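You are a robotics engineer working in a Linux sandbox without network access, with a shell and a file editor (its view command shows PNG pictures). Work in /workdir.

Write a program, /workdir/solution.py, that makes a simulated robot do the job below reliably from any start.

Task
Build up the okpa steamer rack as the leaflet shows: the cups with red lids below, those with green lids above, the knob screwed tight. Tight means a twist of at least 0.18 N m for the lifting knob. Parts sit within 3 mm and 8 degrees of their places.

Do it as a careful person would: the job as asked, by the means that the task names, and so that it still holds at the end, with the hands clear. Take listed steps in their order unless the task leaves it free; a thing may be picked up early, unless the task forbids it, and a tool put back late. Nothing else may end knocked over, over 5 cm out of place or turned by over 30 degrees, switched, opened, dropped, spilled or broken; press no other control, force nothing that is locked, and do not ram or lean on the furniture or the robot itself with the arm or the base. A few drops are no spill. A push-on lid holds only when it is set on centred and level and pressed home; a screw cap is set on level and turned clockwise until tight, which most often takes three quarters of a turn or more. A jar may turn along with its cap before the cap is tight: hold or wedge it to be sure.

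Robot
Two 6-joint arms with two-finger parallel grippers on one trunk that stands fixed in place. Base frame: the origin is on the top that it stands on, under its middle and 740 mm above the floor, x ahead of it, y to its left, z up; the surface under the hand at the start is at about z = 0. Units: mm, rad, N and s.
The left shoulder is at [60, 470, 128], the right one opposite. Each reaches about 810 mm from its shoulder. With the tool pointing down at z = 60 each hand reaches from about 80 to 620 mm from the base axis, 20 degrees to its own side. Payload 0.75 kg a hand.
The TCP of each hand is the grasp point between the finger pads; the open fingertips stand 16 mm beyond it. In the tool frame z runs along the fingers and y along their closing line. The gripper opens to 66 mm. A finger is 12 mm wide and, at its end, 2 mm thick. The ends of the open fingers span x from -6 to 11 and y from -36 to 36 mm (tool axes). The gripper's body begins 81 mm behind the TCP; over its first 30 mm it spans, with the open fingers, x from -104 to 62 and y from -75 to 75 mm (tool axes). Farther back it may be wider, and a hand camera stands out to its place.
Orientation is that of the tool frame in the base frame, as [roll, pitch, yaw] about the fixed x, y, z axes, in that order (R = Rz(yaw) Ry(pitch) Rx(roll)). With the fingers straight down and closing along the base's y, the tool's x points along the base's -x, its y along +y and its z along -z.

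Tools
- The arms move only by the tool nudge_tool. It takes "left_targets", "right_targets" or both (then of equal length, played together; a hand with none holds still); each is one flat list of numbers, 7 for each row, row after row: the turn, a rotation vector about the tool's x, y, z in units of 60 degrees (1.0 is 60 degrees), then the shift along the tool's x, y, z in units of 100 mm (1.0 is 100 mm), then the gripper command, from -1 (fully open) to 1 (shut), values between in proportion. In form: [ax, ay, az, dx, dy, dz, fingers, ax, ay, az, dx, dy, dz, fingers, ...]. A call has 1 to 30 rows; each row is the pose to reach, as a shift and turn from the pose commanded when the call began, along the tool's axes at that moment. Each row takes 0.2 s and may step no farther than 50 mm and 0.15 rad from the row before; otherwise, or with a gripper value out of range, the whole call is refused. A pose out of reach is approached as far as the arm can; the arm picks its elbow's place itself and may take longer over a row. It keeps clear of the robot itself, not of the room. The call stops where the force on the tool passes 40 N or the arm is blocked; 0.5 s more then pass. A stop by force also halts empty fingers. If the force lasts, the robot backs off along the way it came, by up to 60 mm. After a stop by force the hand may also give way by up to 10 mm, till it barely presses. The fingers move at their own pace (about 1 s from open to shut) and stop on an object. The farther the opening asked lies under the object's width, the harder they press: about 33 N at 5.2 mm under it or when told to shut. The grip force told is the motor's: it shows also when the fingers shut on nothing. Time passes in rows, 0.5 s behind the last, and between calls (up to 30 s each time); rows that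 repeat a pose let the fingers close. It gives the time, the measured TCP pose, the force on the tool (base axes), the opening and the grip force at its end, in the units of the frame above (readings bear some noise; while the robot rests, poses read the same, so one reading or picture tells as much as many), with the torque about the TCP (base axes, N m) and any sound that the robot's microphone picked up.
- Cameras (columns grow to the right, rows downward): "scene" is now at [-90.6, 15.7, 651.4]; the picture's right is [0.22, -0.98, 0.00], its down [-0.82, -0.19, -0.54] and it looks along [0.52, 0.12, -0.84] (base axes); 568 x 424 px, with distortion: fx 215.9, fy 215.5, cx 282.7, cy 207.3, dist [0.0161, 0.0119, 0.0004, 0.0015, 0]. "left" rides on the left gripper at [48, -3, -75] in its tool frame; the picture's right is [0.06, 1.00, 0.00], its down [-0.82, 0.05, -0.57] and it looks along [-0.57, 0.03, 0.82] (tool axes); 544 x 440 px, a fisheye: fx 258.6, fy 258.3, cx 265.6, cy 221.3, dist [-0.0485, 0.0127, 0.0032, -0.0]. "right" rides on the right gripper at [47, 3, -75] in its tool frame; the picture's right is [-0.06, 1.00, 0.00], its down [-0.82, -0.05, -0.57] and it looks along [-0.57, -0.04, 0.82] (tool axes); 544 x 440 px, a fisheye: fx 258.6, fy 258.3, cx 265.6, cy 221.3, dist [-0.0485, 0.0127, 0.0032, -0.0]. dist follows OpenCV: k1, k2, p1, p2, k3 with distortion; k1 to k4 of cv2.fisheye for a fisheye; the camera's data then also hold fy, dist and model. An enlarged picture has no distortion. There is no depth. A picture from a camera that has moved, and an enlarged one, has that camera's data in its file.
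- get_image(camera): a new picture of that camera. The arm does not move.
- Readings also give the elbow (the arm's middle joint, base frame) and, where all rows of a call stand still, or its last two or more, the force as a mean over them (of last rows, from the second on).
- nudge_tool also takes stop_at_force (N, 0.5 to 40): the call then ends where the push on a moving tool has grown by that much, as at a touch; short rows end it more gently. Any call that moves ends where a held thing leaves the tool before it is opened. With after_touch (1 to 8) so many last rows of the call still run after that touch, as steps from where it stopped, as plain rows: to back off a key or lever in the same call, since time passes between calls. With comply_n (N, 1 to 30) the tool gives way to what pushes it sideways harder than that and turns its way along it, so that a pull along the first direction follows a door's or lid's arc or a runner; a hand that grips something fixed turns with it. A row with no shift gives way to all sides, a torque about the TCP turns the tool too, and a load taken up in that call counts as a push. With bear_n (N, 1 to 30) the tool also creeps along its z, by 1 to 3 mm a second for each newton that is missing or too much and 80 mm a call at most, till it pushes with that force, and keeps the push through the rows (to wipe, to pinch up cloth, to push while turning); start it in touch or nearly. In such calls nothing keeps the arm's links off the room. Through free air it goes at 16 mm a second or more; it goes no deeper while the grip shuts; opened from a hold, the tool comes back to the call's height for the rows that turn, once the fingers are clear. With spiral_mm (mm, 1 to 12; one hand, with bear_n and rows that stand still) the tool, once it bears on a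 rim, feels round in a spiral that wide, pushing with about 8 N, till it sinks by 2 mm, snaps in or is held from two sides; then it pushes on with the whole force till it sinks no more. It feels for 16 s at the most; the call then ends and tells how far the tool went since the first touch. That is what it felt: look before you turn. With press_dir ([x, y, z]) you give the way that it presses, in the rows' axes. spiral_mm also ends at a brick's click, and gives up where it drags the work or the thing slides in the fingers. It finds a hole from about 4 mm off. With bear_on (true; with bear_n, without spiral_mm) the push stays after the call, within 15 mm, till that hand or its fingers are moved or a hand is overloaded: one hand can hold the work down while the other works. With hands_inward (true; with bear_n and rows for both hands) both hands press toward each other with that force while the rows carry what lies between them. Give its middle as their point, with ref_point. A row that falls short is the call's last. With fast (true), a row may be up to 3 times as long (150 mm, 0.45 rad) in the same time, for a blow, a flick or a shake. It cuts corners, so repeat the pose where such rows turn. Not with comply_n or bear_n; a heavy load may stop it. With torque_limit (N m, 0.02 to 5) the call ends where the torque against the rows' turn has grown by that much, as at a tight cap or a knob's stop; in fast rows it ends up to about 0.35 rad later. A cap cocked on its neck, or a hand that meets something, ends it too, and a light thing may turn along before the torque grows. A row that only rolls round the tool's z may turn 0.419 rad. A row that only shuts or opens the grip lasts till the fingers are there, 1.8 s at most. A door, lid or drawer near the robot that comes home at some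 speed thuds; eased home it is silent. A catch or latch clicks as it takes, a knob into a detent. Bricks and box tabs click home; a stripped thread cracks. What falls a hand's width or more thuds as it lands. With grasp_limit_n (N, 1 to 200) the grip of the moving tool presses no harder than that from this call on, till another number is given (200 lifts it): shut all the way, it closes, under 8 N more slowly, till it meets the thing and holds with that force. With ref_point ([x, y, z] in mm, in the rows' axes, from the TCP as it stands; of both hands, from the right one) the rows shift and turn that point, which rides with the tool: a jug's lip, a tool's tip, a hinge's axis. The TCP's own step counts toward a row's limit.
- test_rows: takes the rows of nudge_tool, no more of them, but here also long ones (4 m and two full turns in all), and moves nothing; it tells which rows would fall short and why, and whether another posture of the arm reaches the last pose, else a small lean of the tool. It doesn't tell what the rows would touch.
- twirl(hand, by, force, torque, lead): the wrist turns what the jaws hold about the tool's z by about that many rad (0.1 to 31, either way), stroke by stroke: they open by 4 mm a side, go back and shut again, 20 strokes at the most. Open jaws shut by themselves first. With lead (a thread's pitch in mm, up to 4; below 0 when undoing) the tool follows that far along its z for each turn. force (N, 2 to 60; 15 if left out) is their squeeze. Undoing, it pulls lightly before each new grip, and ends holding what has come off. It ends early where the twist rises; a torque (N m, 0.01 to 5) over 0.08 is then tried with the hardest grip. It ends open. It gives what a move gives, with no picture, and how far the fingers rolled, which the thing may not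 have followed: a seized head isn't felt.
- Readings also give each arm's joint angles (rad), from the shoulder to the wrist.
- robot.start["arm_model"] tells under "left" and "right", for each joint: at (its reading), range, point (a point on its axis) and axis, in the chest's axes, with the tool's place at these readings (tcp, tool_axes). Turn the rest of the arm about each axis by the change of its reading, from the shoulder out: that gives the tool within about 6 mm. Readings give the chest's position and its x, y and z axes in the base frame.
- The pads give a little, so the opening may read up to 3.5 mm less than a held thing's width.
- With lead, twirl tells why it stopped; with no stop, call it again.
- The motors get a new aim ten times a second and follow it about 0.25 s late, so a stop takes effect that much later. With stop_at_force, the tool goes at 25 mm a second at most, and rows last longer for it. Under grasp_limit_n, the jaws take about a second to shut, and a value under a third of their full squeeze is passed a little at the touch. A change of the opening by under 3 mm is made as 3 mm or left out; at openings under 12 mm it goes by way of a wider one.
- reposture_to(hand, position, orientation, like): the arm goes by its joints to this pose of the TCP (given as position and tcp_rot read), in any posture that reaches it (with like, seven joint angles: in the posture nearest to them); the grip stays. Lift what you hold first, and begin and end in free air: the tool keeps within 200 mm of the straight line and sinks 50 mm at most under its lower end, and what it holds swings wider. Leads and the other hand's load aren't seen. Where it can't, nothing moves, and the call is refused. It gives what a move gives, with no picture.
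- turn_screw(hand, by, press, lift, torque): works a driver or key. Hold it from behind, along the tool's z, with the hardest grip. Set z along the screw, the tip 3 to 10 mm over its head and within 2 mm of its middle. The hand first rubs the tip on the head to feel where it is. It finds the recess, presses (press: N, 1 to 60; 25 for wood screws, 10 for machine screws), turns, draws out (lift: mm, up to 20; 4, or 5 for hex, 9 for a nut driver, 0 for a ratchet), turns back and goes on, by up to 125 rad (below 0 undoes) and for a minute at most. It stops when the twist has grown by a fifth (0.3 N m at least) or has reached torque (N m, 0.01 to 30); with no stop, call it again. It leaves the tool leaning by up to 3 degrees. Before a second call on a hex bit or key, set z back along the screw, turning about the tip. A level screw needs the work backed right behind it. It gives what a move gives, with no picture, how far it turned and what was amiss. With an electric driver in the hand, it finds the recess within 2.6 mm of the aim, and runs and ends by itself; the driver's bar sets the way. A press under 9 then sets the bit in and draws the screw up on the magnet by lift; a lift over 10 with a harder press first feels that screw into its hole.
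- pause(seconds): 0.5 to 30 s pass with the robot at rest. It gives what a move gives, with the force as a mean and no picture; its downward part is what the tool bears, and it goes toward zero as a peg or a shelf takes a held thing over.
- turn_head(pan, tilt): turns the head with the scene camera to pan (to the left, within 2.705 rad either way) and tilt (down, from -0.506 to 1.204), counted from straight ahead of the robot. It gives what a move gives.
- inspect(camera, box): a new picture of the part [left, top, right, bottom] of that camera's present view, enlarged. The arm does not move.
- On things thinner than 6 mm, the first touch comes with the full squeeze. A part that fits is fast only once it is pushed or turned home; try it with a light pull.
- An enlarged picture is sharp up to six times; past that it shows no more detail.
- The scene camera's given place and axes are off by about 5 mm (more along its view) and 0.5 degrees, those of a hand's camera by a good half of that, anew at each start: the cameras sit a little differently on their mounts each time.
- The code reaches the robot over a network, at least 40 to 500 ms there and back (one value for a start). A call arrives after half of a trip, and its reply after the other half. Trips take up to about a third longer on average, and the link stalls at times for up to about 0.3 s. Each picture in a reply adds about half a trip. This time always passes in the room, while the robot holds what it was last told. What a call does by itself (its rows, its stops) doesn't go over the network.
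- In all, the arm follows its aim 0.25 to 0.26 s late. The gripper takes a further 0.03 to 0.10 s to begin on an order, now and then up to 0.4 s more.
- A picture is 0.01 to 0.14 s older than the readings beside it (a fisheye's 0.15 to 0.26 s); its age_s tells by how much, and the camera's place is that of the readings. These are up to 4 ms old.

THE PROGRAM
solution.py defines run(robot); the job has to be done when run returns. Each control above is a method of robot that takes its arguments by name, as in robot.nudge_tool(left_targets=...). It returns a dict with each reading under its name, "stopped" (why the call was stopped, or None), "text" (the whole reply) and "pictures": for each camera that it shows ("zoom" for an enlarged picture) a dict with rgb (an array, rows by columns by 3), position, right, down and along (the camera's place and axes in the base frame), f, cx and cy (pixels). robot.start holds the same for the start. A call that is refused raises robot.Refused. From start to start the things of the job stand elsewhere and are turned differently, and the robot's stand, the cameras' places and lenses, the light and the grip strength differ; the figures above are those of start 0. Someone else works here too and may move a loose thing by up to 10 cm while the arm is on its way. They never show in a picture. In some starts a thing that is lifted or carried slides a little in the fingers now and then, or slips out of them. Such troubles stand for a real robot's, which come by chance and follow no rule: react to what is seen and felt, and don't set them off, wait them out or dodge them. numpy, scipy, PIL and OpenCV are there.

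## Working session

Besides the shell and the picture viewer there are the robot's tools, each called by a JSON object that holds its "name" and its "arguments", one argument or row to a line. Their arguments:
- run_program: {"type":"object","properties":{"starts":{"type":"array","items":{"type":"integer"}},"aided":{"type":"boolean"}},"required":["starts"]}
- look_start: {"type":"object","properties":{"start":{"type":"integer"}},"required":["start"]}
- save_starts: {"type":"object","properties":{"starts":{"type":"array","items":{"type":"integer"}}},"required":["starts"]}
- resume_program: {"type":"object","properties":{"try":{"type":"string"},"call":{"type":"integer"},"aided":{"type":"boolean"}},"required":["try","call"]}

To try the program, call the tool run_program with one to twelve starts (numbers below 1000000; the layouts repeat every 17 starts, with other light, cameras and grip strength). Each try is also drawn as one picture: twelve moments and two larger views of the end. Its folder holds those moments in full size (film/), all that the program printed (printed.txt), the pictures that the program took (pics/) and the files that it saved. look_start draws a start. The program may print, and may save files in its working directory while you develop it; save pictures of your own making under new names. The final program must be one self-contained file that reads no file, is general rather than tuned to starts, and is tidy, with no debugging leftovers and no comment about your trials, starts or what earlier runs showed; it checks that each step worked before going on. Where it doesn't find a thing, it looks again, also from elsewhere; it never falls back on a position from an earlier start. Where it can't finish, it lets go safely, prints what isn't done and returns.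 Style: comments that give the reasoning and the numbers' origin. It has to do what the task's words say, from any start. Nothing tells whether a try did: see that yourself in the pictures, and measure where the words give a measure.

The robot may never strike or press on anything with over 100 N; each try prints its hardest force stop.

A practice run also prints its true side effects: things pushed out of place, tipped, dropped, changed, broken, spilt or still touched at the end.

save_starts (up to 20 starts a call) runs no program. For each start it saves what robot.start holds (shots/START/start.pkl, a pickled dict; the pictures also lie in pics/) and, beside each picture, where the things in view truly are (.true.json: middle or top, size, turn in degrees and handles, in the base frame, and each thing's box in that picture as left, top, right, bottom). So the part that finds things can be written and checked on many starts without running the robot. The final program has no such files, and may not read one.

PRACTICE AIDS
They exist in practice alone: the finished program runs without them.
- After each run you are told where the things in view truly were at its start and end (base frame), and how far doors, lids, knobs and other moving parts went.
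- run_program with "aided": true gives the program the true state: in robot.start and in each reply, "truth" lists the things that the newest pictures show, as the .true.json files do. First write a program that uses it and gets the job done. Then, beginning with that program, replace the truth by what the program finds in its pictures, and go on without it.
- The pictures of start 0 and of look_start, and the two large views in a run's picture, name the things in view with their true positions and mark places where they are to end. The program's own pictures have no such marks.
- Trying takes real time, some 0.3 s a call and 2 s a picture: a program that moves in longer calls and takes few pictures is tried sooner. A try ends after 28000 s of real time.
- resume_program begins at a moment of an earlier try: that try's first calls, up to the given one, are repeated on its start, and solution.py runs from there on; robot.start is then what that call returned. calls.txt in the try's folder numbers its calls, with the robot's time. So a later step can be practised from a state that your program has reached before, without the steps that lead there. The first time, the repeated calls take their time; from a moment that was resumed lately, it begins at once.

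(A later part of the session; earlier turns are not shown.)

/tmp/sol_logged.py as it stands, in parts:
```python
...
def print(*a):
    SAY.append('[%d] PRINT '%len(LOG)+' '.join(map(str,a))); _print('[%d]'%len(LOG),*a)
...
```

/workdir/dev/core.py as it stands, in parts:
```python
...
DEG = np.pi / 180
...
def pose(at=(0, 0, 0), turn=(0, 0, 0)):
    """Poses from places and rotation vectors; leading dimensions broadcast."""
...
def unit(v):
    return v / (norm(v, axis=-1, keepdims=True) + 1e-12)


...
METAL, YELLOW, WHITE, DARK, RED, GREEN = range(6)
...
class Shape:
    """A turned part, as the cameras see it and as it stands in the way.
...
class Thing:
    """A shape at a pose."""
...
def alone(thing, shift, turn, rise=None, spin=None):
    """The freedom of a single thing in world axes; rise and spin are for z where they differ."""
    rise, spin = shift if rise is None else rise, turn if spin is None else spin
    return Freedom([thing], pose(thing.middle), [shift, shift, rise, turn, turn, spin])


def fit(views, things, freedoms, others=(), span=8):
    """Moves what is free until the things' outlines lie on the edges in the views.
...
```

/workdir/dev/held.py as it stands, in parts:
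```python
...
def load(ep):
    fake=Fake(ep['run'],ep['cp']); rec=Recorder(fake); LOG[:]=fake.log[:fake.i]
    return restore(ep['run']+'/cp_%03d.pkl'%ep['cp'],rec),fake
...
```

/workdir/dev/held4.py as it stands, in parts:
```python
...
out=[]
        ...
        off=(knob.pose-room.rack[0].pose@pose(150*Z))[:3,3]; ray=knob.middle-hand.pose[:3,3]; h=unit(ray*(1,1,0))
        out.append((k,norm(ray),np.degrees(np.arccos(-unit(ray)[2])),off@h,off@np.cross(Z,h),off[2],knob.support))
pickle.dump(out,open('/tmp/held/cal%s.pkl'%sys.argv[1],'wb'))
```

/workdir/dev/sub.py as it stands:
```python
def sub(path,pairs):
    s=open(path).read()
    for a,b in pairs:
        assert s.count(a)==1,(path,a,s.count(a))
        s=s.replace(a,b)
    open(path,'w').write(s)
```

```bash
cd /workdir && PYTHONPATH=$PYTHONPATH:dev python3 - <<'E'
from sub import sub
sub('dev/held4.py',[("out.append((k,","keep.append((k,hand,room.rack[0].pose.copy(),[Thing(t.shape,t.pose) for t in room.rack[-5:]],views[1])); hand.fields={}; out.append((k,"),("out=[]\n","out=[]; keep=[]\n")])
open('dev/held4.py','a').write('''
def trial(profile):
    shape=Shape([[(r,z,DARK) for r,z in profile]],rough=.15,ribs=.5); rows=[]
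    for k,hand,stand,others,scene in keep:
        knob=Thing(shape,stand@pose(150*Z),'knob')
        fit([hand],[knob],[alone(knob,2,.3*DEG)],others,5)
        off=(knob.pose-stand@pose(150*Z))[:3,3]; ray=knob.middle-hand.pose[:3,3]; h=unit(ray*(1,1,0))
        rows.append((k,np.degrees(np.arccos(-unit(ray)[2])),off@h,off[2],knob.support))
    return np.array(rows)
res={}
for rb,rm,z1,rt,H in [(16.5,17.5,24.3,15,28),(16.5,17.3,24.3,15,28),(16.5,17.15,24.3,15,28),(16.5,17,24.3,15,28),(16.2,17.3,24.3,15,28),(16.2,17.15,24.3,15,28),(16.5,17.3,24.3,14.7,28),(16.5,17.3,23.8,15,28),(16.2,17.15,24.3,14.8,28),(16.2,17.2,24,14.8,27.9)]:
    res[rb,rm,z1,rt,H]=trial(((0,0),(rb,0),(rm,3.5),(rm,z1),(rt,H),(0,H)))
pickle.dump(res,open('/tmp/held/shape%s.pkl'%sys.argv[1],'wb'))
''')
E
export OMP_NUM_THREADS=1; python3 dev/held4.py 0 & python3 dev/held4.py 1; wait; cat > /tmp/sh.py <<'E'
import pickle,numpy as np
np.set_printoptions(precision=2,suppress=True,linewidth=200)
A,B=(pickle.load(open('/tmp/held/shape%d.pkl'%i,'rb')) for i in(0,1))
print('away,z,support for: straddle high | straddle low | 30-45 deg | 45-60 | 60+')
for key in A:
    a=np.vstack([A[key],B[key]]); b=a[a[:,0]==0]
    print(key,*[np.r_[np.median(c[:,2:4],0),c[:,4].mean()] for c in (a[a[:,0]==1],a[a[:,0]==2],b[b[:,1]<45],b[(b[:,1]>=45)&(b[:,1]<60)],b[b[:,1]>=60])],'rms away %.2f'%np.sqrt((a[:,2]**2).mean()))
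E
python3 /tmp/sh.py
```

```text
away,z,support for: straddle high | straddle low | 30-45 deg | 45-60 | 60+
(16.5, 17.5, 24.3, 15, 28) [ 1.17 -1.73  0.93] [ 0.91 -1.11  0.94] [ 0.87 -0.88  0.89] [ 0.28 -0.21  0.89] [ 0.54 -0.2   0.85] rms away 0.97
(16.5, 17.3, 24.3, 15, 28) [ 0.98 -1.39  0.93] [ 0.72 -0.85  0.94] [ 0.81 -0.77  0.91] [ 0.16 -0.16  0.89] [ 0.41 -0.15  0.85] rms away 0.82
(16.5, 17.15, 24.3, 15, 28) [ 0.95 -1.26  0.93] [ 0.66 -0.73  0.94] [ 0.69 -0.72  0.91] [ 0.04 -0.1   0.89] [ 0.31 -0.11  0.86] rms away 0.75
(16.5, 17, 24.3, 15, 28) [ 0.85 -1.12  0.93] [ 0.61 -0.65  0.94] [ 0.64 -0.63  0.91] [-0.   -0.08  0.89] [ 0.22 -0.06  0.86] rms away 0.69
(16.2, 17.3, 24.3, 15, 28) [ 0.75 -1.07  0.94] [ 0.56 -0.64  0.95] [ 0.33 -0.43  0.91] [-0.24 -0.01  0.89] [ 0.06 -0.05  0.86] rms away 0.64
(16.2, 17.15, 24.3, 15, 28) [ 0.58 -0.87  0.94] [ 0.33 -0.4   0.94] [ 0.26 -0.41  0.91] [-0.33  0.05  0.89] [-0.03 -0.01  0.86] rms away 0.52
(16.5, 17.3, 24.3, 14.7, 28) [ 0.93 -1.14  0.93] [ 0.63 -0.43  0.94] [ 0.59 -0.34  0.9 ] [-0.21  0.14  0.89] [0.06 0.01 0.84] rms away 0.75
(16.5, 17.3, 23.8, 15, 28) [ 1.   -1.33  0.94] [ 0.73 -0.78  0.94] [ 0.75 -0.74  0.91] [ 0.17 -0.16  0.89] [ 0.37 -0.12  0.85] rms away 0.80
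(16.2, 17.15, 24.3, 14.8, 28) [ 0.54 -0.65  0.94] [ 0.28 -0.08  0.94] [ 0.12 -0.05  0.91] [-0.57  0.26  0.89] [-0.3   0.1   0.86] rms away 0.54
(16.2, 17.2, 24, 14.8, 27.9) [ 0.51 -0.54  0.94] [0.27 0.   0.94] [0.12 0.1  0.92] [-0.63  0.37  0.89] [-0.39  0.23  0.86] rms away 0.56
```

```bash
cd /workdir && export OMP_NUM_THREADS=1; timeout 570 python3 dev/held2.py cup,tier,sleeve old & timeout 570 python3 dev/held2.py cup,tier,sleeve carry; wait
```

```text
carry cup 69 211 support [0.75 0.8  0.83 0.86 0.9  0.94] mean 0.928 jitter [0.18 0.3  0.43 0.83 2.32] [('036_start123', 0.75)]
carry tier 14 44 support [0.88 0.9  0.91 0.91 0.93 0.94] mean 0.938 jitter [0.07 0.1  0.12 0.16 0.17] []
carry sleeve 38 119 support [0.77 0.79 0.81 0.83 0.93 0.96] mean 0.941 jitter [0.06 0.1  0.16 0.3  2.86] []
old cup 69 211 support [0.75 0.8  0.83 0.85 0.89 0.93] mean 0.925 jitter [0.27 0.41 0.69 1.55 2.55] []
old tier 14 44 support [0.89 0.9  0.91 0.91 0.93 0.94] mean 0.939 jitter [0.12 0.23 0.34 0.46 0.46] []
old sleeve 38 119 support [0.73 0.77 0.79 0.82 0.92 0.96] mean 0.935 jitter [0.17 0.31 0.63 1.1  2.44] [('036_start122', 0.73)]
```

```bash
cd /workdir; ls src; wc -l src/*.py; md5sum solution.py /tmp/sol_clean_044.py; diff -r src /tmp/src_044 && echo same
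```

```text
a_geometry.py
b_shapes.py
c_vision.py
d_arm.py
e_room.py
f_plan.py
g_job.py
   94 src/a_geometry.py
  207 src/b_shapes.py
  358 src/c_vision.py
  279 src/d_arm.py
  351 src/e_room.py
  246 src/f_plan.py
  327 src/g_job.py
 1862 total
d400b16700eb8b3352548c2411903135  solution.py
33096da1e5a775fe6dc51e28e21ac2c7  /tmp/sol_clean_044.py
same
```

```bash
cd /workdir; cat src/e_room.py
```

```text
# -------------------------------------------------------------------- room

PARTS = {'tier': 2, 'stand': 1, 'red cup': 4, 'green cup': 4, 'knob': 1, 'sleeve': 1}      # the easiest to find first
ORDER = ['tier'] + ['red cup'] * 4 + ['sleeve', 'tier'] + ['green cup'] * 4 + ['knob']      # as on the leaflet
FOUND = .85     # the support that a new find needs: other edges in the room reach 0.8 by chance


def wide(things):
    """The parts whose size in a picture tells how far off they are: all but the knob and the sleeve."""
    return [thing for thing in things if thing.shape.radius > 20]


def loose(thing, spread, rise=None):
    """The freedom of a part that lies about, in mm and degrees. The knob's ribbed outline doesn't tell its lean."""
    return alone(thing, spread, (.5 if thing.kind == 'knob' else spread) * DEG, rise, spread * DEG)


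def distant(thing):
    """The freedom of a part that is seen from afar: a small one keeps its height."""
    return loose(thing, 4, None if wide([thing]) else .7)


def gripped(thing, tool, spread):
    """The freedom of a part in the fingers: it slides along the pads and swings between them."""
    swing, tight = .5 if thing.kind == 'knob' else 1.5 * spread, min(spread, 1)
    return Freedom([thing], tool, [spread, tight, spread, tight * DEG, swing * DEG, tight * DEG])


class Room:
    """Where the parts are, by the cameras. rack lists the stand and what is built on it so far."""

    def __init__(self, robot):
        self.robot = robot
        self.arms = [Arm(robot, name) for name in ('left', 'right')]
        self.scene = robot.start['pictures']['scene']
        self.level = np.eye(4)      # from the scene camera's reported frame to the world
        self.levelled = False
        self.things, self.rack = [], []
        self.doubtful = []          # finds that fit too poorly to be counted
        self.gone = []              # places where a hand did not find its part
        self.plan = None            # the latest plan view
        self.setbacks = 0           # since the rack last grew

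    def enough(self):
        """The support that shows a part to be where it is expected; one that has gone leaves under 0.5.

        Shade or glare may keep it low however often it is measured, so less is asked after each setback.
        """
        return max(.7 - .04 * self.setbacks, .54)

    def fixtures(self):
        return FIXTURES + [piece for arm in self.arms for piece in arm.footing()]

    def missing(self):
        return [kind for kind, count in PARTS.items() if sum(t.kind == kind for t in self.things) < count]

    def lacking(self):
        """The parts that are not in the rack, in their order."""
        kinds = list(ORDER)
        for thing in self.rack[1:]:
            kinds.remove(thing.kind)
        return kinds

    def next_kind(self):
        """What goes in next, or None. Once the upper tier is on, there is no way to the lower one's holes."""
        kinds = self.lacking()
        return next((kind for kind in kinds if kind != 'red cup' or 'tier' in kinds), None)

    def loose_parts(self, kind=None):
        held = [arm.load for arm in self.arms]
        return [thing for thing in self.things if thing not in self.rack + held and kind in (None, thing.kind)]

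    def top_plate(self):
        return [thing for thing in self.rack if thing.kind in ('stand', 'tier')][-1]

    def carrier(self):
        """What will hold the next part."""
        return self.top_plate() if 'cup' in self.next_kind() else self.rack[0]

    def places(self):
        """The free places in the rack for the next part."""
        if self.next_kind() == 'knob':
            return [self.rack[0].pose @ pose(THREAD_TOP * Z)]
        if self.next_kind() in ('tier', 'sleeve'):
            height = COLLAR + sum(thing.shape.height for thing in self.rack if thing.kind in ('tier', 'sleeve'))
            return [self.rack[0].pose @ pose(height * Z)]
        holes = [self.top_plate().pose @ pose((x, y, PLATE - CUP_SHOULDER)) for x, y, _ in HOLES]
        return [hole for hole in holes if all(norm((thing.pose - hole)[:3, 3]) > 20 for thing in self.rack)]

    def accept(self, thing):
        """Counts a part to the rack if it was seen in one of the free places. Tells whether it was."""
        for goal in self.places() if thing.kind == self.next_kind() else ():
            off = inv(goal) @ thing.pose
            # A part that isn't home rests at least 5 mm higher, or leans.
            if thing.support > self.enough() and norm(off[:2, 3]) < 4 and abs(off[2, 3]) < 3 and tilt(off) < 6 * DEG:
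                thing.pose = goal @ about(Z, heading(off))      # the parts fit closer than the cameras measure
                thing.carrier = self.carrier()
                thing.seat = inv(thing.carrier.pose) @ thing.pose
                self.rack.append(thing)
                self.rack.sort(key=lambda part: part.kind == 'knob')        # it stays last, if a cup is put back
                self.setbacks, self.doubtful = 0, []
                return True
        return False

    def free_spots(self):
        """Places on the bare table, the roomiest first. The boards' wood is told from its grey by red minus blue."""
        r, g, b = np.moveaxis(cv2.blur(self.plan.rgb, (5, 5)), -1, 0)
        rows, columns = np.mgrid[:r.shape[0], :r.shape[1]]
        ground = np.dstack([TABLE[1, 0] - GRAIN * rows, TABLE[1, 1] - GRAIN * columns, 0 * rows + 20])
        bare = (r - b < .1 * (r + g + b)) & (ground[..., 0] > 30) & (abs(ground[..., 1]) < 400)
        for fixture in self.fixtures():
            bare &= fixture.distance(ground) > 0
        for thing in self.things:
            footprint = norm((thing.skin - thing.middle)[:, :2], axis=1).max()
            bare &= norm((ground - thing.middle)[..., :2], axis=-1) > footprint
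        for arm in self.arms:       # the hand needs more room by an arm's foot than a part does
            bare &= norm((ground - arm.foot[:3, 3])[..., :2], axis=-1) > 150
        return peaks(self.plan, depth_in(bare), 45, 50)

    def zoom(self, points):
        """An enlarged view of these points from the scene camera; 96 pixels give its sharpest enlargement."""
        uv = View(self.scene, self.level @ camera_pose(self.scene)).pixels(points)
        whole = np.array(self.scene['rgb'].shape[1::-1])
        size = np.clip(np.ptp(uv, axis=0) + 12, (96, 72), whole)
        corner = np.clip((uv.min(0) + uv.max(0) - size) / 2, 0, whole - size)
        box = np.r_[corner, corner + size].astype(int).tolist()
        picture = self.robot.inspect(camera='scene', box=box)['pictures']['zoom']
        blockers = [piece for arm in self.arms for piece in arm.blockers()]
        return View(picture, self.level @ camera_pose(picture), blockers)

    def hand_view(self, arm):
        picture = self.robot.get_image(camera=arm.name)['pictures'][arm.name]
        return View(picture, arm.eye(arm.q), arm.blockers())

    def together(self, *added):
        """The rack's freedoms: it slides on the table, its top plate turns, its cups have some play, its knob sinks.

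        First it is set level and true again, so that the errors of many fits don't add up.
        """
        stand, top = self.rack[0].pose, self.top_plate()
        flat = pose((*stand[:2, 3], 0), heading(stand) * Z)
        for thing in (*self.rack, *added):
            thing.pose = flat @ inv(stand) @ thing.pose
        for thing in self.rack[1:]:
            if thing is top:
                thing.seat = pose(thing.seat[:3, 3], heading(inv(flat) @ thing.pose) * Z)
            thing.pose = thing.carrier.pose @ thing.seat
        return [Freedom([*self.rack, *added], flat, [4, 4, .7, .15 * DEG, .15 * DEG, .4 * DEG]),
                Freedom([*self.rack[self.rack.index(top):], *added], flat, [0, 0, 0, 0, 0, 3 * DEG]),
                *(loose(thing, .5) for thing in self.rack if 'cup' in thing.kind),
                *(alone(thing, .5, .2 * DEG, rise=2) for thing in self.rack if thing.kind == 'knob')]

    def vacant(self, thing):
        """Whether a find lies where a part could: clear of the fixtures and the known parts, or in a tier's hole."""
        others = [other for other in self.things if other.kind != 'tier' or other not in self.rack]
        return all(other.distance(thing.middle)[0] > .3 * thing.shape.radius for other in others) \
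            and all(fixture.distance(thing.middle)[0] > -15 for fixture in self.fixtures())

    def search(self, plan, views=(), floor=BOARD / 2):
        """Adds the missing parts that show in a plan view. Each find must hold up in a closer picture, or in views."""
        def best(kind, spots, others=None):
            found = sorted((guess(plan, kind, floor, *spot, others) for spot in spots), key=lambda pair: -pair[0])
            return [thing for score, thing in found if score > .3 and self.vacant(thing)]

        for kind in self.missing():
            rough = best(kind, spots_for(plan, kind, floor))[:PARTS[kind] + 4]
            for thing in best(kind, [(thing.middle, 15, ways_to_lie(kind)) for thing in rough], self.things):
                self.confirm(thing, views)

    def search_rack(self, kind):
        """A missing part may have fallen onto the rack, and a cup may then lie askew in a free hole."""
        for hole in self.places() if 'cup' in kind else ():
            probes = [Thing(SHAPES[kind], at, kind) for at in hole @ perches(SHAPES[kind])]
            for probe in sorted(probes, key=lambda probe: -align(self.plan, probe, 8, self.things))[:3]:
                self.confirm(probe)
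        self.search(self.plan, floor=self.top_plate().pose[2, 3] + PLATE)

    def count(self, thing):
        self.things.append(thing)
        if thing.kind == 'stand':
            self.rack.append(thing)

    def confirm(self, thing, views=()):
        if thing.kind in self.missing() and self.vacant(thing):
            views = [*views, self.zoom(thing.skin)]
            # The edges of the square rod draw a fit astray, unless it starts with the stand turned about right.
            turns = np.arange(0, 90, 10) * DEG if thing.kind == 'stand' else [0]
            tries = [Thing(thing.shape, thing.pose @ about(Z, turn), thing.kind) for turn in turns]
            for probe, span in itertools.product(tries, (12, 4)):
                fit(views, [probe], [distant(probe)], self.things, span)
            thing = max(tries, key=lambda probe: probe.support)
            turn_over(views, thing, self.things)
            if thing.support > FOUND and thing.shown > .4:
                self.count(thing)
            elif thing.support > self.enough() - .1 and thing.shown > .3:
                self.doubtful.append(thing)

    def settle_for(self, kind):
        """For want of a clear find, counts the best doubtful one; the hand will look at it closely before it grips."""
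        def promise(thing):
            return thing.support - sum(norm(thing.middle - at) < 20 for at in self.gone) / 10

        finds = [thing for thing in self.doubtful if thing.kind == kind and self.vacant(thing)]
        if not finds:
            raise Trouble(f'no {kind} is to be seen')
        self.count(max(finds, key=promise))

    def turn_to_fit(self, group, views, period):
        """Turns a group about the axis of its first member to where it fits best."""
        starts = [thing.pose for thing in group]

        def turned(angle):
            for thing, start in zip(group, starts):
                thing.pose = starts[0] @ about(Z, angle) @ inv(starts[0]) @ start
            return sum(view.match(group, {*self.things, *group}) for view in views)

        turned(max(np.arange(0, period, 4 * DEG), key=turned))

    def rack_shows(self):
        """Whether the last fit saw the rack where it is thought to be."""
        shown = sum(thing.shown for thing in self.rack)
        return shown > .15 and sum(thing.support * thing.shown for thing in self.rack) > self.enough() * shown

    def strike_off(self, views):
        """Drops the cups that the last fit did not see, if the rack shows well without them. Tells whether it did."""
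        whole = self.rack
        # An empty hole gives a support of about 0.25.
        strays = [thing for thing in whole if 'cup' in thing.kind and thing.shown > .4 and thing.support < .45]
        if strays:
            self.rack = [thing for thing in whole if thing not in strays]
            fit(views, self.rack, self.together(), [thing for thing in self.things if thing not in strays], 5)
            if not self.rack_shows():
                self.rack = whole
        return self.rack is not whole

    def check_rack(self):
        """A glance at the rack before an arm sets out, as its rod is the one thing that stands high; and at the end."""
        views = [self.zoom(np.vstack([thing.skin for thing in self.rack]))]
        fit(views, self.rack, self.together(), self.things, 5)
        if self.strike_off(views):
            raise Trouble('a cup has left its place')
        if sum(thing.shown for thing in self.rack) > .5 and not self.rack_shows():
            raise Trouble('the rack has been moved')

    def follow_rack(self, plan):
        """Measures the rack. If it was moved, its top plate tells where to, and the rest how it is turned."""
        before = [thing.pose for thing in self.rack]
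        for moved_away in (False, True):
            if moved_away:
                top = self.top_plate()
                probe = Thing(top.shape, top.pose)
                for span in (130, 15):
                    align(plan, probe, span)
                shift = probe.pose @ inv(top.pose)
                for thing in self.rack:
                    thing.pose = shift @ thing.pose
            views = [self.zoom(np.vstack([thing.skin for thing in self.rack]))]
            fit(views, self.rack, self.together(), self.things, 12)
            if moved_away or len(self.rack) == 1:
                self.turn_to_fit(self.rack, views, 2 * np.pi)
            fit(views, self.rack, self.together(), self.things, 5)
            if self.strike_off(views) or self.rack_shows():
                return
        for thing, at in zip(self.rack, before):
            thing.pose = at
        raise Trouble('the rack does not show as it was built')

    def seek_in_place(self):
        """Counts the next part to the rack if it sits there after all: it may have slipped home, or shown poorly."""
        kind = self.next_kind()
        for goal in self.places() if kind else ():
            thing = Thing(SHAPES[kind], goal, kind)
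            known = [other for other in self.loose_parts(kind) if norm(other.middle - thing.middle) < 25]
            if known or kind in self.missing():
                things, others = [*self.rack, thing], [other for other in self.things if other not in known]
                views = [self.zoom(np.vstack([each.skin for each in things]))]
                for span in (12, 5):        # the rod or the hole leaves it no way to be off but upward
                    fit(views, things, [*self.together(thing), alone(thing, .5, DEG, 3, 3 * DEG)], others, span)
                if (known or thing.support > FOUND) and thing.shown > .3 and self.accept(thing):
                    self.things = others + [thing]
                    return

    def survey(self):
        """With the arms parked: checks the known parts and seeks the missing ones."""
        xs, ys = np.linspace(*TABLE[:, 0], 3), np.linspace(*TABLE[:, 1], 5)
        tiles = [self.zoom(np.array(list(itertools.product(xs[i:i + 2], ys[j:j + 2], [0]))))
                 for i in range(2) for j in range(4)]
        self.plan = plan_view(tiles)
        if self.levelled:
            self.seek_in_place()
            self.follow_rack(self.plan)
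        for thing in self.loose_parts():
            fit(tiles, [thing], [distant(thing)], self.things)
            if thing.support < self.enough() and thing.shown > .3:
                self.things.remove(thing)
        self.search(self.plan)
        if len(self.rack) > 1 and self.next_kind() in self.missing():
            self.search_rack(self.next_kind())

    def set_level(self):
        """Levels the world by the parts that stand flat, each on the table or on a board."""
        self.things = wide(self.things)     # the small ones are found anew, at their true height
        flat = [thing for thing in self.things if tilt(thing.pose) < 3 * DEG]
        foot = self.rack[0].pose[:3, 3]

        def change(x):
            return pose((*foot[:2], x[0]), (x[1], x[2], 0)) @ pose(-foot)

        def misfit(x):
            poses = change(x) @ np.array([thing.pose for thing in flat])
            leans = poses[:, :2, 2] * [[thing.shape.radius] for thing in flat] * 3     # wide parts tell it best
            return np.r_[x[0], wrap(poses[:, 2, 3], BOARD), leans.ravel()]

        self.level = change(least_squares(misfit, np.zeros(3), loss='soft_l1', x_scale=(1, .003, .003)).x)
        for thing in self.things:
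            thing.pose = self.level @ thing.pose
        for arm in self.arms:
            arm.sightings = []      # any so far were taken in the old frame
        self.levelled = True
        self.survey()

    def look(self, arm, part=None, doubt=.5, rack=False):
        """Measures a part, the rack or both, in a picture each of the arm's own camera and the scene's.

        The part is expected within doubt (mm and degrees) of where it was.
        Returns the change that takes a pose in the world to the arm's own reckoning of it.
        """
        hand, tool = self.hand_view(arm), arm.tool()
        parts = [part] if part else []
        held = [thing for thing in parts if thing is arm.load]
        things = self.rack * rack + parts
        views = [hand, self.zoom(np.vstack([thing.skin for thing in things]))]
        freedoms = [Freedom([hand, *held], pose(tool[:3, 3]), [2] * 3 + [.4 * DEG] * 3)]
        freedoms += self.together(*[thing for thing in parts if thing not in held]) if rack else []

        def own(spread):
            return [gripped(thing, tool, spread) if held else loose(thing, spread) for thing in parts]

        fit(views, things, freedoms + own(doubt), self.things, 16)
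        if part:
            axis = part.pose[:3, 2]
            if refit(views, part, own, self.things, [] if held or rack else on_floors(hand, part, self.things)):
                fit(views, things, freedoms + own(1), self.things, 5)
            turn_over(views, part, self.things)
            if held:
                arm.grip = inv(part.pose) @ tool
            if axis @ part.pose[:3, 2] < .5:
                raise Trouble(f'the {part.kind} is another way up than it seemed')
        return arm.eye(arm.q) @ inv(hand.pose)
```

```bash
cd /workdir; cat src/g_job.py
```

```text
# --------------------------------------------------------------------- job

# Postures for Arm.posture. Parked, a hand hides none of the table from the scene camera.
# The lookouts pass over all the parts, and move every joint well, so that its zero can be told from the others'.
PARK = (0, 270, 260, 0, 0)
LOOKOUTS = [(10, 300, 230, 0, 0), (5, 380, 190, 10, 80), (30, 330, 220, -10, -90), (55, 420, 240, 15, -100),
            (60, 450, 230, 35, 0), (62, 440, 235, 0, 110), (80, 280, 210, -5, 50), (20, 350, 190, 30, 0),
            (45, 480, 240, 20, 0)]
PITCH = 1.0     # of the stud's thread
STROKE = 4.6    # leaves the wrist, which turns 6.1 in all, room for the last twist
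SNUG = .12      # the twist that shows the knob to be down; it runs down its thread with less than 0.1
TWIST = .35     # well over the 0.18 asked, as friction blurs the reading; and under the 0.5 that the rack stands unheld


def parked(arm, q):
    return abs(q - arm.posture(*PARK)).max() < .1


class Job:
    def __init__(self, robot):
        self.robot, self.room = robot, Room(robot)
        self.tight = False

    def travel(self, arm, q):
        """Takes an arm through the air to q, with the other one parked. A tight way goes by its own parking place."""
        if not parked(arm, q):
            for other in self.room.arms:
                if other is not arm:
                    self.park(other)
            if len(arm.sightings) >= 5 and self.room.levelled:
                self.room.check_rack()
        arm.rise()
        spare, way = way_to(self.room, arm, q)
        if spare < 0 and not parked(arm, q):
            self.park(arm)
            spare, way = way_to(self.room, arm, q)
        if spare < -10:
            raise Trouble(f'there is no free way for the {arm.name} arm')
        arm.hover = None
        arm.follow(way, rest=3)
        if abs(arm.q - q).max() > 1.2 * DEG:    # more than friction explains: the commanded pose is not as reckoned
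            arm.resume()
            arm.follow([q])
        arm.hover = arm.tool(q)

    def park(self, arm):
        if not parked(arm, arm.q):
            self.travel(arm, arm.posture(*PARK))

    def tour(self, arm, wanted):
        """Looks round with a hand's camera, till the arm is calibrated and no wanted part is missing."""
        room = self.room
        for lookout in LOOKOUTS:
            calibrated = len(arm.sightings) >= 7
            if calibrated and not set(wanted) & set(room.missing()):
                break
            if way_to(room, arm, arm.posture(*lookout))[0] < 0:
                continue
            self.travel(arm, arm.posture(*lookout))
            view = room.hand_view(arm)
            if not calibrated:
                covariance = locate(view, wide(room.things))
                if covariance is None:
                    continue
                arm.learn(view.pose, covariance)
            room.search(plan_view([view]), [view])
        if not parked(arm, arm.q):
            self.park(arm)
            room.survey()       # the tour took a while

    def look_over(self):
        """Finds out how things stand: at the start, and after anything went wrong."""
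        room = self.room
        for arm in sorted(room.arms, key=lambda arm: -abs(arm.q - arm.posture(*PARK)).max()):
            arm.note(self.robot.pause(seconds=1))       # fingers that lost their part have shut by now
            if arm.load and arm.width < width_in(arm.load, arm.grip) - 6:
                room.things.remove(arm.load)
                arm.load = None
            if not arm.load and arm.opening == 0:
                arm.jaws(min(arm.width + 20, OPEN))
            self.park(arm)
            arm.command = None      # nothing is taken on trust, not even this
        room.doubtful = []
        room.survey()
        for arm in room.arms:
            if not room.rack:
                self.tour(arm, ['stand'])
        if not room.rack:
            room.settle_for('stand')
        if not room.levelled:
            room.set_level()
        for arm in room.arms:
            if not any(arm.load for arm in room.arms):
                self.tour(arm, [room.next_kind()] if len(room.rack) > 1 else PARTS)
            if len(arm.sightings) < 5:
                raise Trouble(f'the {arm.name} hand has not seen enough to be calibrated')

    def take(self, move):
        room, arm, thing, hold = self.room, move.arm, move.thing, HOLDS[move.thing.kind]
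        thing.pose = thing.origin = move.start
        arm.opening = hold.opening
        self.travel(arm, arm.joints(backed(thing.pose @ move.grip, rise_for(room, thing.pose))))
        for height, doubt in ((32, 3), (0, .7)):
            drift = room.look(arm, thing, doubt)
            if thing.support < room.enough():
                room.things.remove(thing)
                room.gone.append(thing.middle)
                arm.rise()
                view = room.hand_view(arm)      # it may have gone where the rack hides it from the scene camera
                room.search(plan_view([view]), [view])
                raise Trouble(f'the {thing.kind} is no longer where it was')
            goal = backed(drift @ thing.pose @ move.grip, height)
            arm.follow(arm.line(goal, 12))
        arm.trim(goal, 1.5)
        arm.jaws(0, hold.force)
        if abs(arm.width - width_in(thing, move.grip)) > 4:
            raise Trouble(f'the fingers closed to {arm.width:.0f} mm on the {thing.kind}')
        arm.load, arm.grip = thing, move.grip
        arm.rise()
        room.look(arm, thing, 2)

    def sight(self, arm):
        """Measures the load against the rack; returns the pose of what is to hold it."""
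        room = self.room
        room.look(arm, arm.load, rack=True)
        if not room.rack_shows() or arm.load.support < room.enough() - .15:     # the fingers shade it
            raise Trouble(f'the rack or the {arm.load.kind} over it is not where it was')
        return room.carrier().pose

    def thread(self, arm, seat, narrows, through):
        """Gets the load over the stud, by dips. It must be truest at the height narrows, and get below through."""
        def height():
            return (inv(self.room.rack[0].pose) @ arm.load.pose)[2, 3]

        entry = lifted(seat, narrows - seat[2, 3])
        entered = arm.joints(self.sight(arm) @ entry @ arm.grip)
        arm.follow(arm.arc(arm.dipped(entered, narrows - STUD_TOP - 21), stride=5))     # 21 mm over the stud
        arm.dip(7)      # this takes up the shoulder's play, which shakes the other joints loose
        for _ in range(3):
            if arm.trim(self.sight(arm) @ entry @ arm.grip, .8):
                break
        # Where it catches, it is slid about under the dip's light push: 8 mm press with some 12 N.
        for x, y, turn in ((0, 0, 0), (0, 0, 0), (1.5, 0, 3), (-1.5, 0, -3), (0, 1.5, 3), (0, -1.5, -3)):
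            aim = pose((x, y, 0), (0, 0, turn * DEG)) @ entry @ arm.grip
            while height() > through:
                arm.trim(self.room.rack[0].pose @ aim, .8)
                if arm.dip(8) < 2.5:
                    break
            if height() <= through:
                return
            self.sight(arm)
        raise Trouble(f'the {arm.load.kind} does not go onto the rod')

    def lower(self, arm, goal):
        """Lowers the load till it rests."""
        for _ in range(3):
            arm.follow(arm.line(lifted(goal, -2) @ arm.grip, 6))
            if (arm.load.pose - goal)[2, 3] < 1.5:
                break

    def square_up(self, arm):
        """A tier has 3 degrees of play either way, which is 3 mm at its cups. The cup in the fingers turns it true."""
        for _ in range(3):
            tier = self.sight(arm)
            askew = wrap(heading(inv(self.room.rack[0].pose) @ tier), np.pi / 2)
            if abs(askew) < .7 * DEG:
                break
            arm.trim(pose(askew * np.cross((arm.load.pose - tier)[:3, 3], Z)) @ arm.tool(), .5)

    def let_go(self, arm, goal):
        thing, arm.load = arm.load, None
        thing.pose = goal
        arm.jaws(HOLDS[thing.kind].opening)
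        arm.rise()

    def put_in(self, arm, goal):
        """Puts the load into its place in the rack."""
        room, thing, carrier = self.room, arm.load, self.room.carrier()
        seat = inv(carrier.pose) @ goal
        self.travel(arm, arm.joints(lifted(goal, rise_for(room, goal)) @ arm.grip))
        if thing.kind == 'knob':
            self.thread(arm, seat, STUD_TOP, THREAD_TOP + 4)
        elif on_rod(room, goal):
            self.thread(arm, seat, ROD_TOP, SQUARE_TOP - 3)
        else:
            arm.follow(arm.line(self.sight(arm) @ lifted(seat, CUP_SHOULDER + 12) @ arm.grip, 12))
            arm.trim(self.sight(arm) @ lifted(seat, CUP_SHOULDER + 12) @ arm.grip, 2)
        if carrier.kind == 'tier':
            # A cup is not pressed down, or the opening fingers would land on the tier and drag it round.
            self.lower(arm, carrier.pose @ lifted(seat, 3))
            self.square_up(arm)
        else:
            self.lower(arm, carrier.pose @ seat)
        self.let_go(arm, carrier.pose @ seat)
        room.look(arm, thing, 1, rack=True)
        if not room.accept(thing):
            raise Trouble(f'the {thing.kind} does not sit in its place')

    def put_down(self, arm, goals=()):
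        """Sets the load down outside the rack: at one of the goals, or else wherever it can."""
        room, thing = self.room, arm.load
        goal = plan_put(room, arm, goals)
        if goal is None:
            goal = plan_put(room, arm, [thing.origin, *rests(room, thing, any_way=True)])
        if goal is None:
            raise Trouble(f'there is no place to set the {thing.kind} down')
        self.travel(arm, arm.joints(backed(goal @ arm.grip, rise_for(room, goal))))
        room.look(arm, thing)
        self.lower(arm, goal)
        self.let_go(arm, goal)
        room.look(arm, thing, 2)
        if thing.support < room.enough():
            raise Trouble(f'the {thing.kind} did not stay where it was set down')

    def add_part(self):
        """Moves one part: into the rack if it can."""
        room = self.room
        arm, goals = next((arm for arm in room.arms if arm.load), None), ()
        if arm is None:
            if not room.loose_parts(room.next_kind()):
                room.settle_for(room.next_kind())
            move = plan_next(room, room.setbacks)
            self.take(move)
            arm, goals = move.arm, move.goals
        elif room.setbacks % 2 == 0:        # a second failure with this grip: the part is better taken anew
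            return self.put_down(arm)
        goal = plan_put(room, arm, room.places()) if arm.load.kind == room.next_kind() else None
        if goal is None:
            self.put_down(arm, goals)
        else:
            self.put_in(arm, goal)

    def straddle(self, arm):
        """Sets the open fingers round the knob, along its axis. They lean only as far as the reach demands."""
        room = self.room

        def tool(height, lean):
            at = place(room.rack[-1].pose, (ROD_TOP + 24 + height - room.rack[-1].seat[2, 3]) * Z)[0]
            x, y, _ = at - arm.foot[:3, 3]
            return pose(at, np.arctan2(y, x) * Z) @ about(Y, -lean * DEG) @ DOWN

        leans = [lean for lean in range(0, 12, 2) if stretch(arm, arm.joints(tool(0, lean))) < REACH]
        if not leans:
            raise Trouble('the knob is too far off to be turned')
        arm.opening = HOLDS['knob'].opening
        self.travel(arm, arm.joints(tool(45, leans[0] + 10)))
        for height in (18, 0):
            drift = room.look(arm, rack=True)
            if not room.rack_shows():
                raise Trouble('the rack is not where it was')
            goal = drift @ tool(height, leans[0] + height / 4.5)
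            arm.follow(arm.line(goal, 6))
        arm.trim(goal, 1)

    def stroke(self, arm, angle):
        """Grips the knob anew and turns it, clockwise if angle is positive. Tells whether it met resistance."""
        knob = self.room.rack[-1]
        arm.jaws(48)
        arm.roll(-angle / 2 - arm.q[5])
        arm.jaws(0, 15 if angle > 0 else 200)
        before = arm.q[5]
        resists = arm.roll(angle, .2, torque_limit=SNUG if angle > 0 else 2 * TWIST)
        knob.seat[2, 3] = np.clip(knob.seat[2, 3] - PITCH * (arm.q[5] - before) / (2 * np.pi), ROD_TOP, THREAD_TOP)
        return resists

    def knob_is_down(self, arm):
        room, knob = self.room, self.room.rack[-1]
        room.look(arm, rack=True)
        knob.seat[2, 3] = (inv(room.rack[0].pose) @ knob.pose)[2, 3]
        return room.rack_shows() and knob.seat[2, 3] < ROD_TOP + 1.5

    def tighten(self):
        """Runs the knob down its six turns, sees that it bears on the hub, and only then twists it hard."""
        room = self.room
        arm = min(room.arms, key=lambda arm: norm((room.rack[0].pose - arm.foot)[:2, 3]))
        self.straddle(arm)
        if not any(self.stroke(arm, STROKE) and self.knob_is_down(arm) for _ in range(12)):
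            for _ in range(int((THREAD_TOP - room.rack[-1].seat[2, 3]) / PITCH * 2 * np.pi / STROKE) + 1):
                self.stroke(arm, -STROKE)       # it may have started askew; undone, it settles on the stud anew
            raise Trouble('the knob does not run down')
        arm.jaws(0)
        twisted = arm.roll(.7, .03, torque_limit=TWIST - .03 * min(room.setbacks, 4))
        arm.jaws(48)
        arm.roll(-arm.q[5])
        if not twisted:
            raise Trouble('the knob, the rack or the grip gave way before the twist was reached')
        self.tight = True

    def work(self):
        unsure = True
        for _ in range(60):     # 13 steps, and a good allowance for detours and second tries
            try:
                if unsure:
                    self.look_over()
                    unsure = False
                if self.room.next_kind():
                    self.add_part()
                elif not self.tight:
                    self.tighten()
                else:
                    for arm in self.room.arms:
                        self.park(arm)
                    return self.room.check_rack()
            except (Trouble, self.robot.Refused) as trouble:
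                print(f'Looking again: {trouble}.')
                unsure = True
                self.room.setbacks += 1
                if self.room.setbacks > 8:
                    return

    def leave(self):
        """Lets go safely and takes the hands clear."""
        for arm in self.room.arms:
            try:
                if arm.load:
                    self.put_down(arm)
                self.park(arm)
            except (Trouble, self.robot.Refused) as trouble:
                print(f'The {arm.name} hand could not be cleared: {trouble}.')


def run(robot):
    job = Job(robot)
    job.work()
    job.leave()
    left = job.room.lacking() + ['tightening the knob'] * (not job.tight)
    print('Not done: ' + ', '.join(left) + '.' if left else 'The rack is built and its knob is tight.')
```

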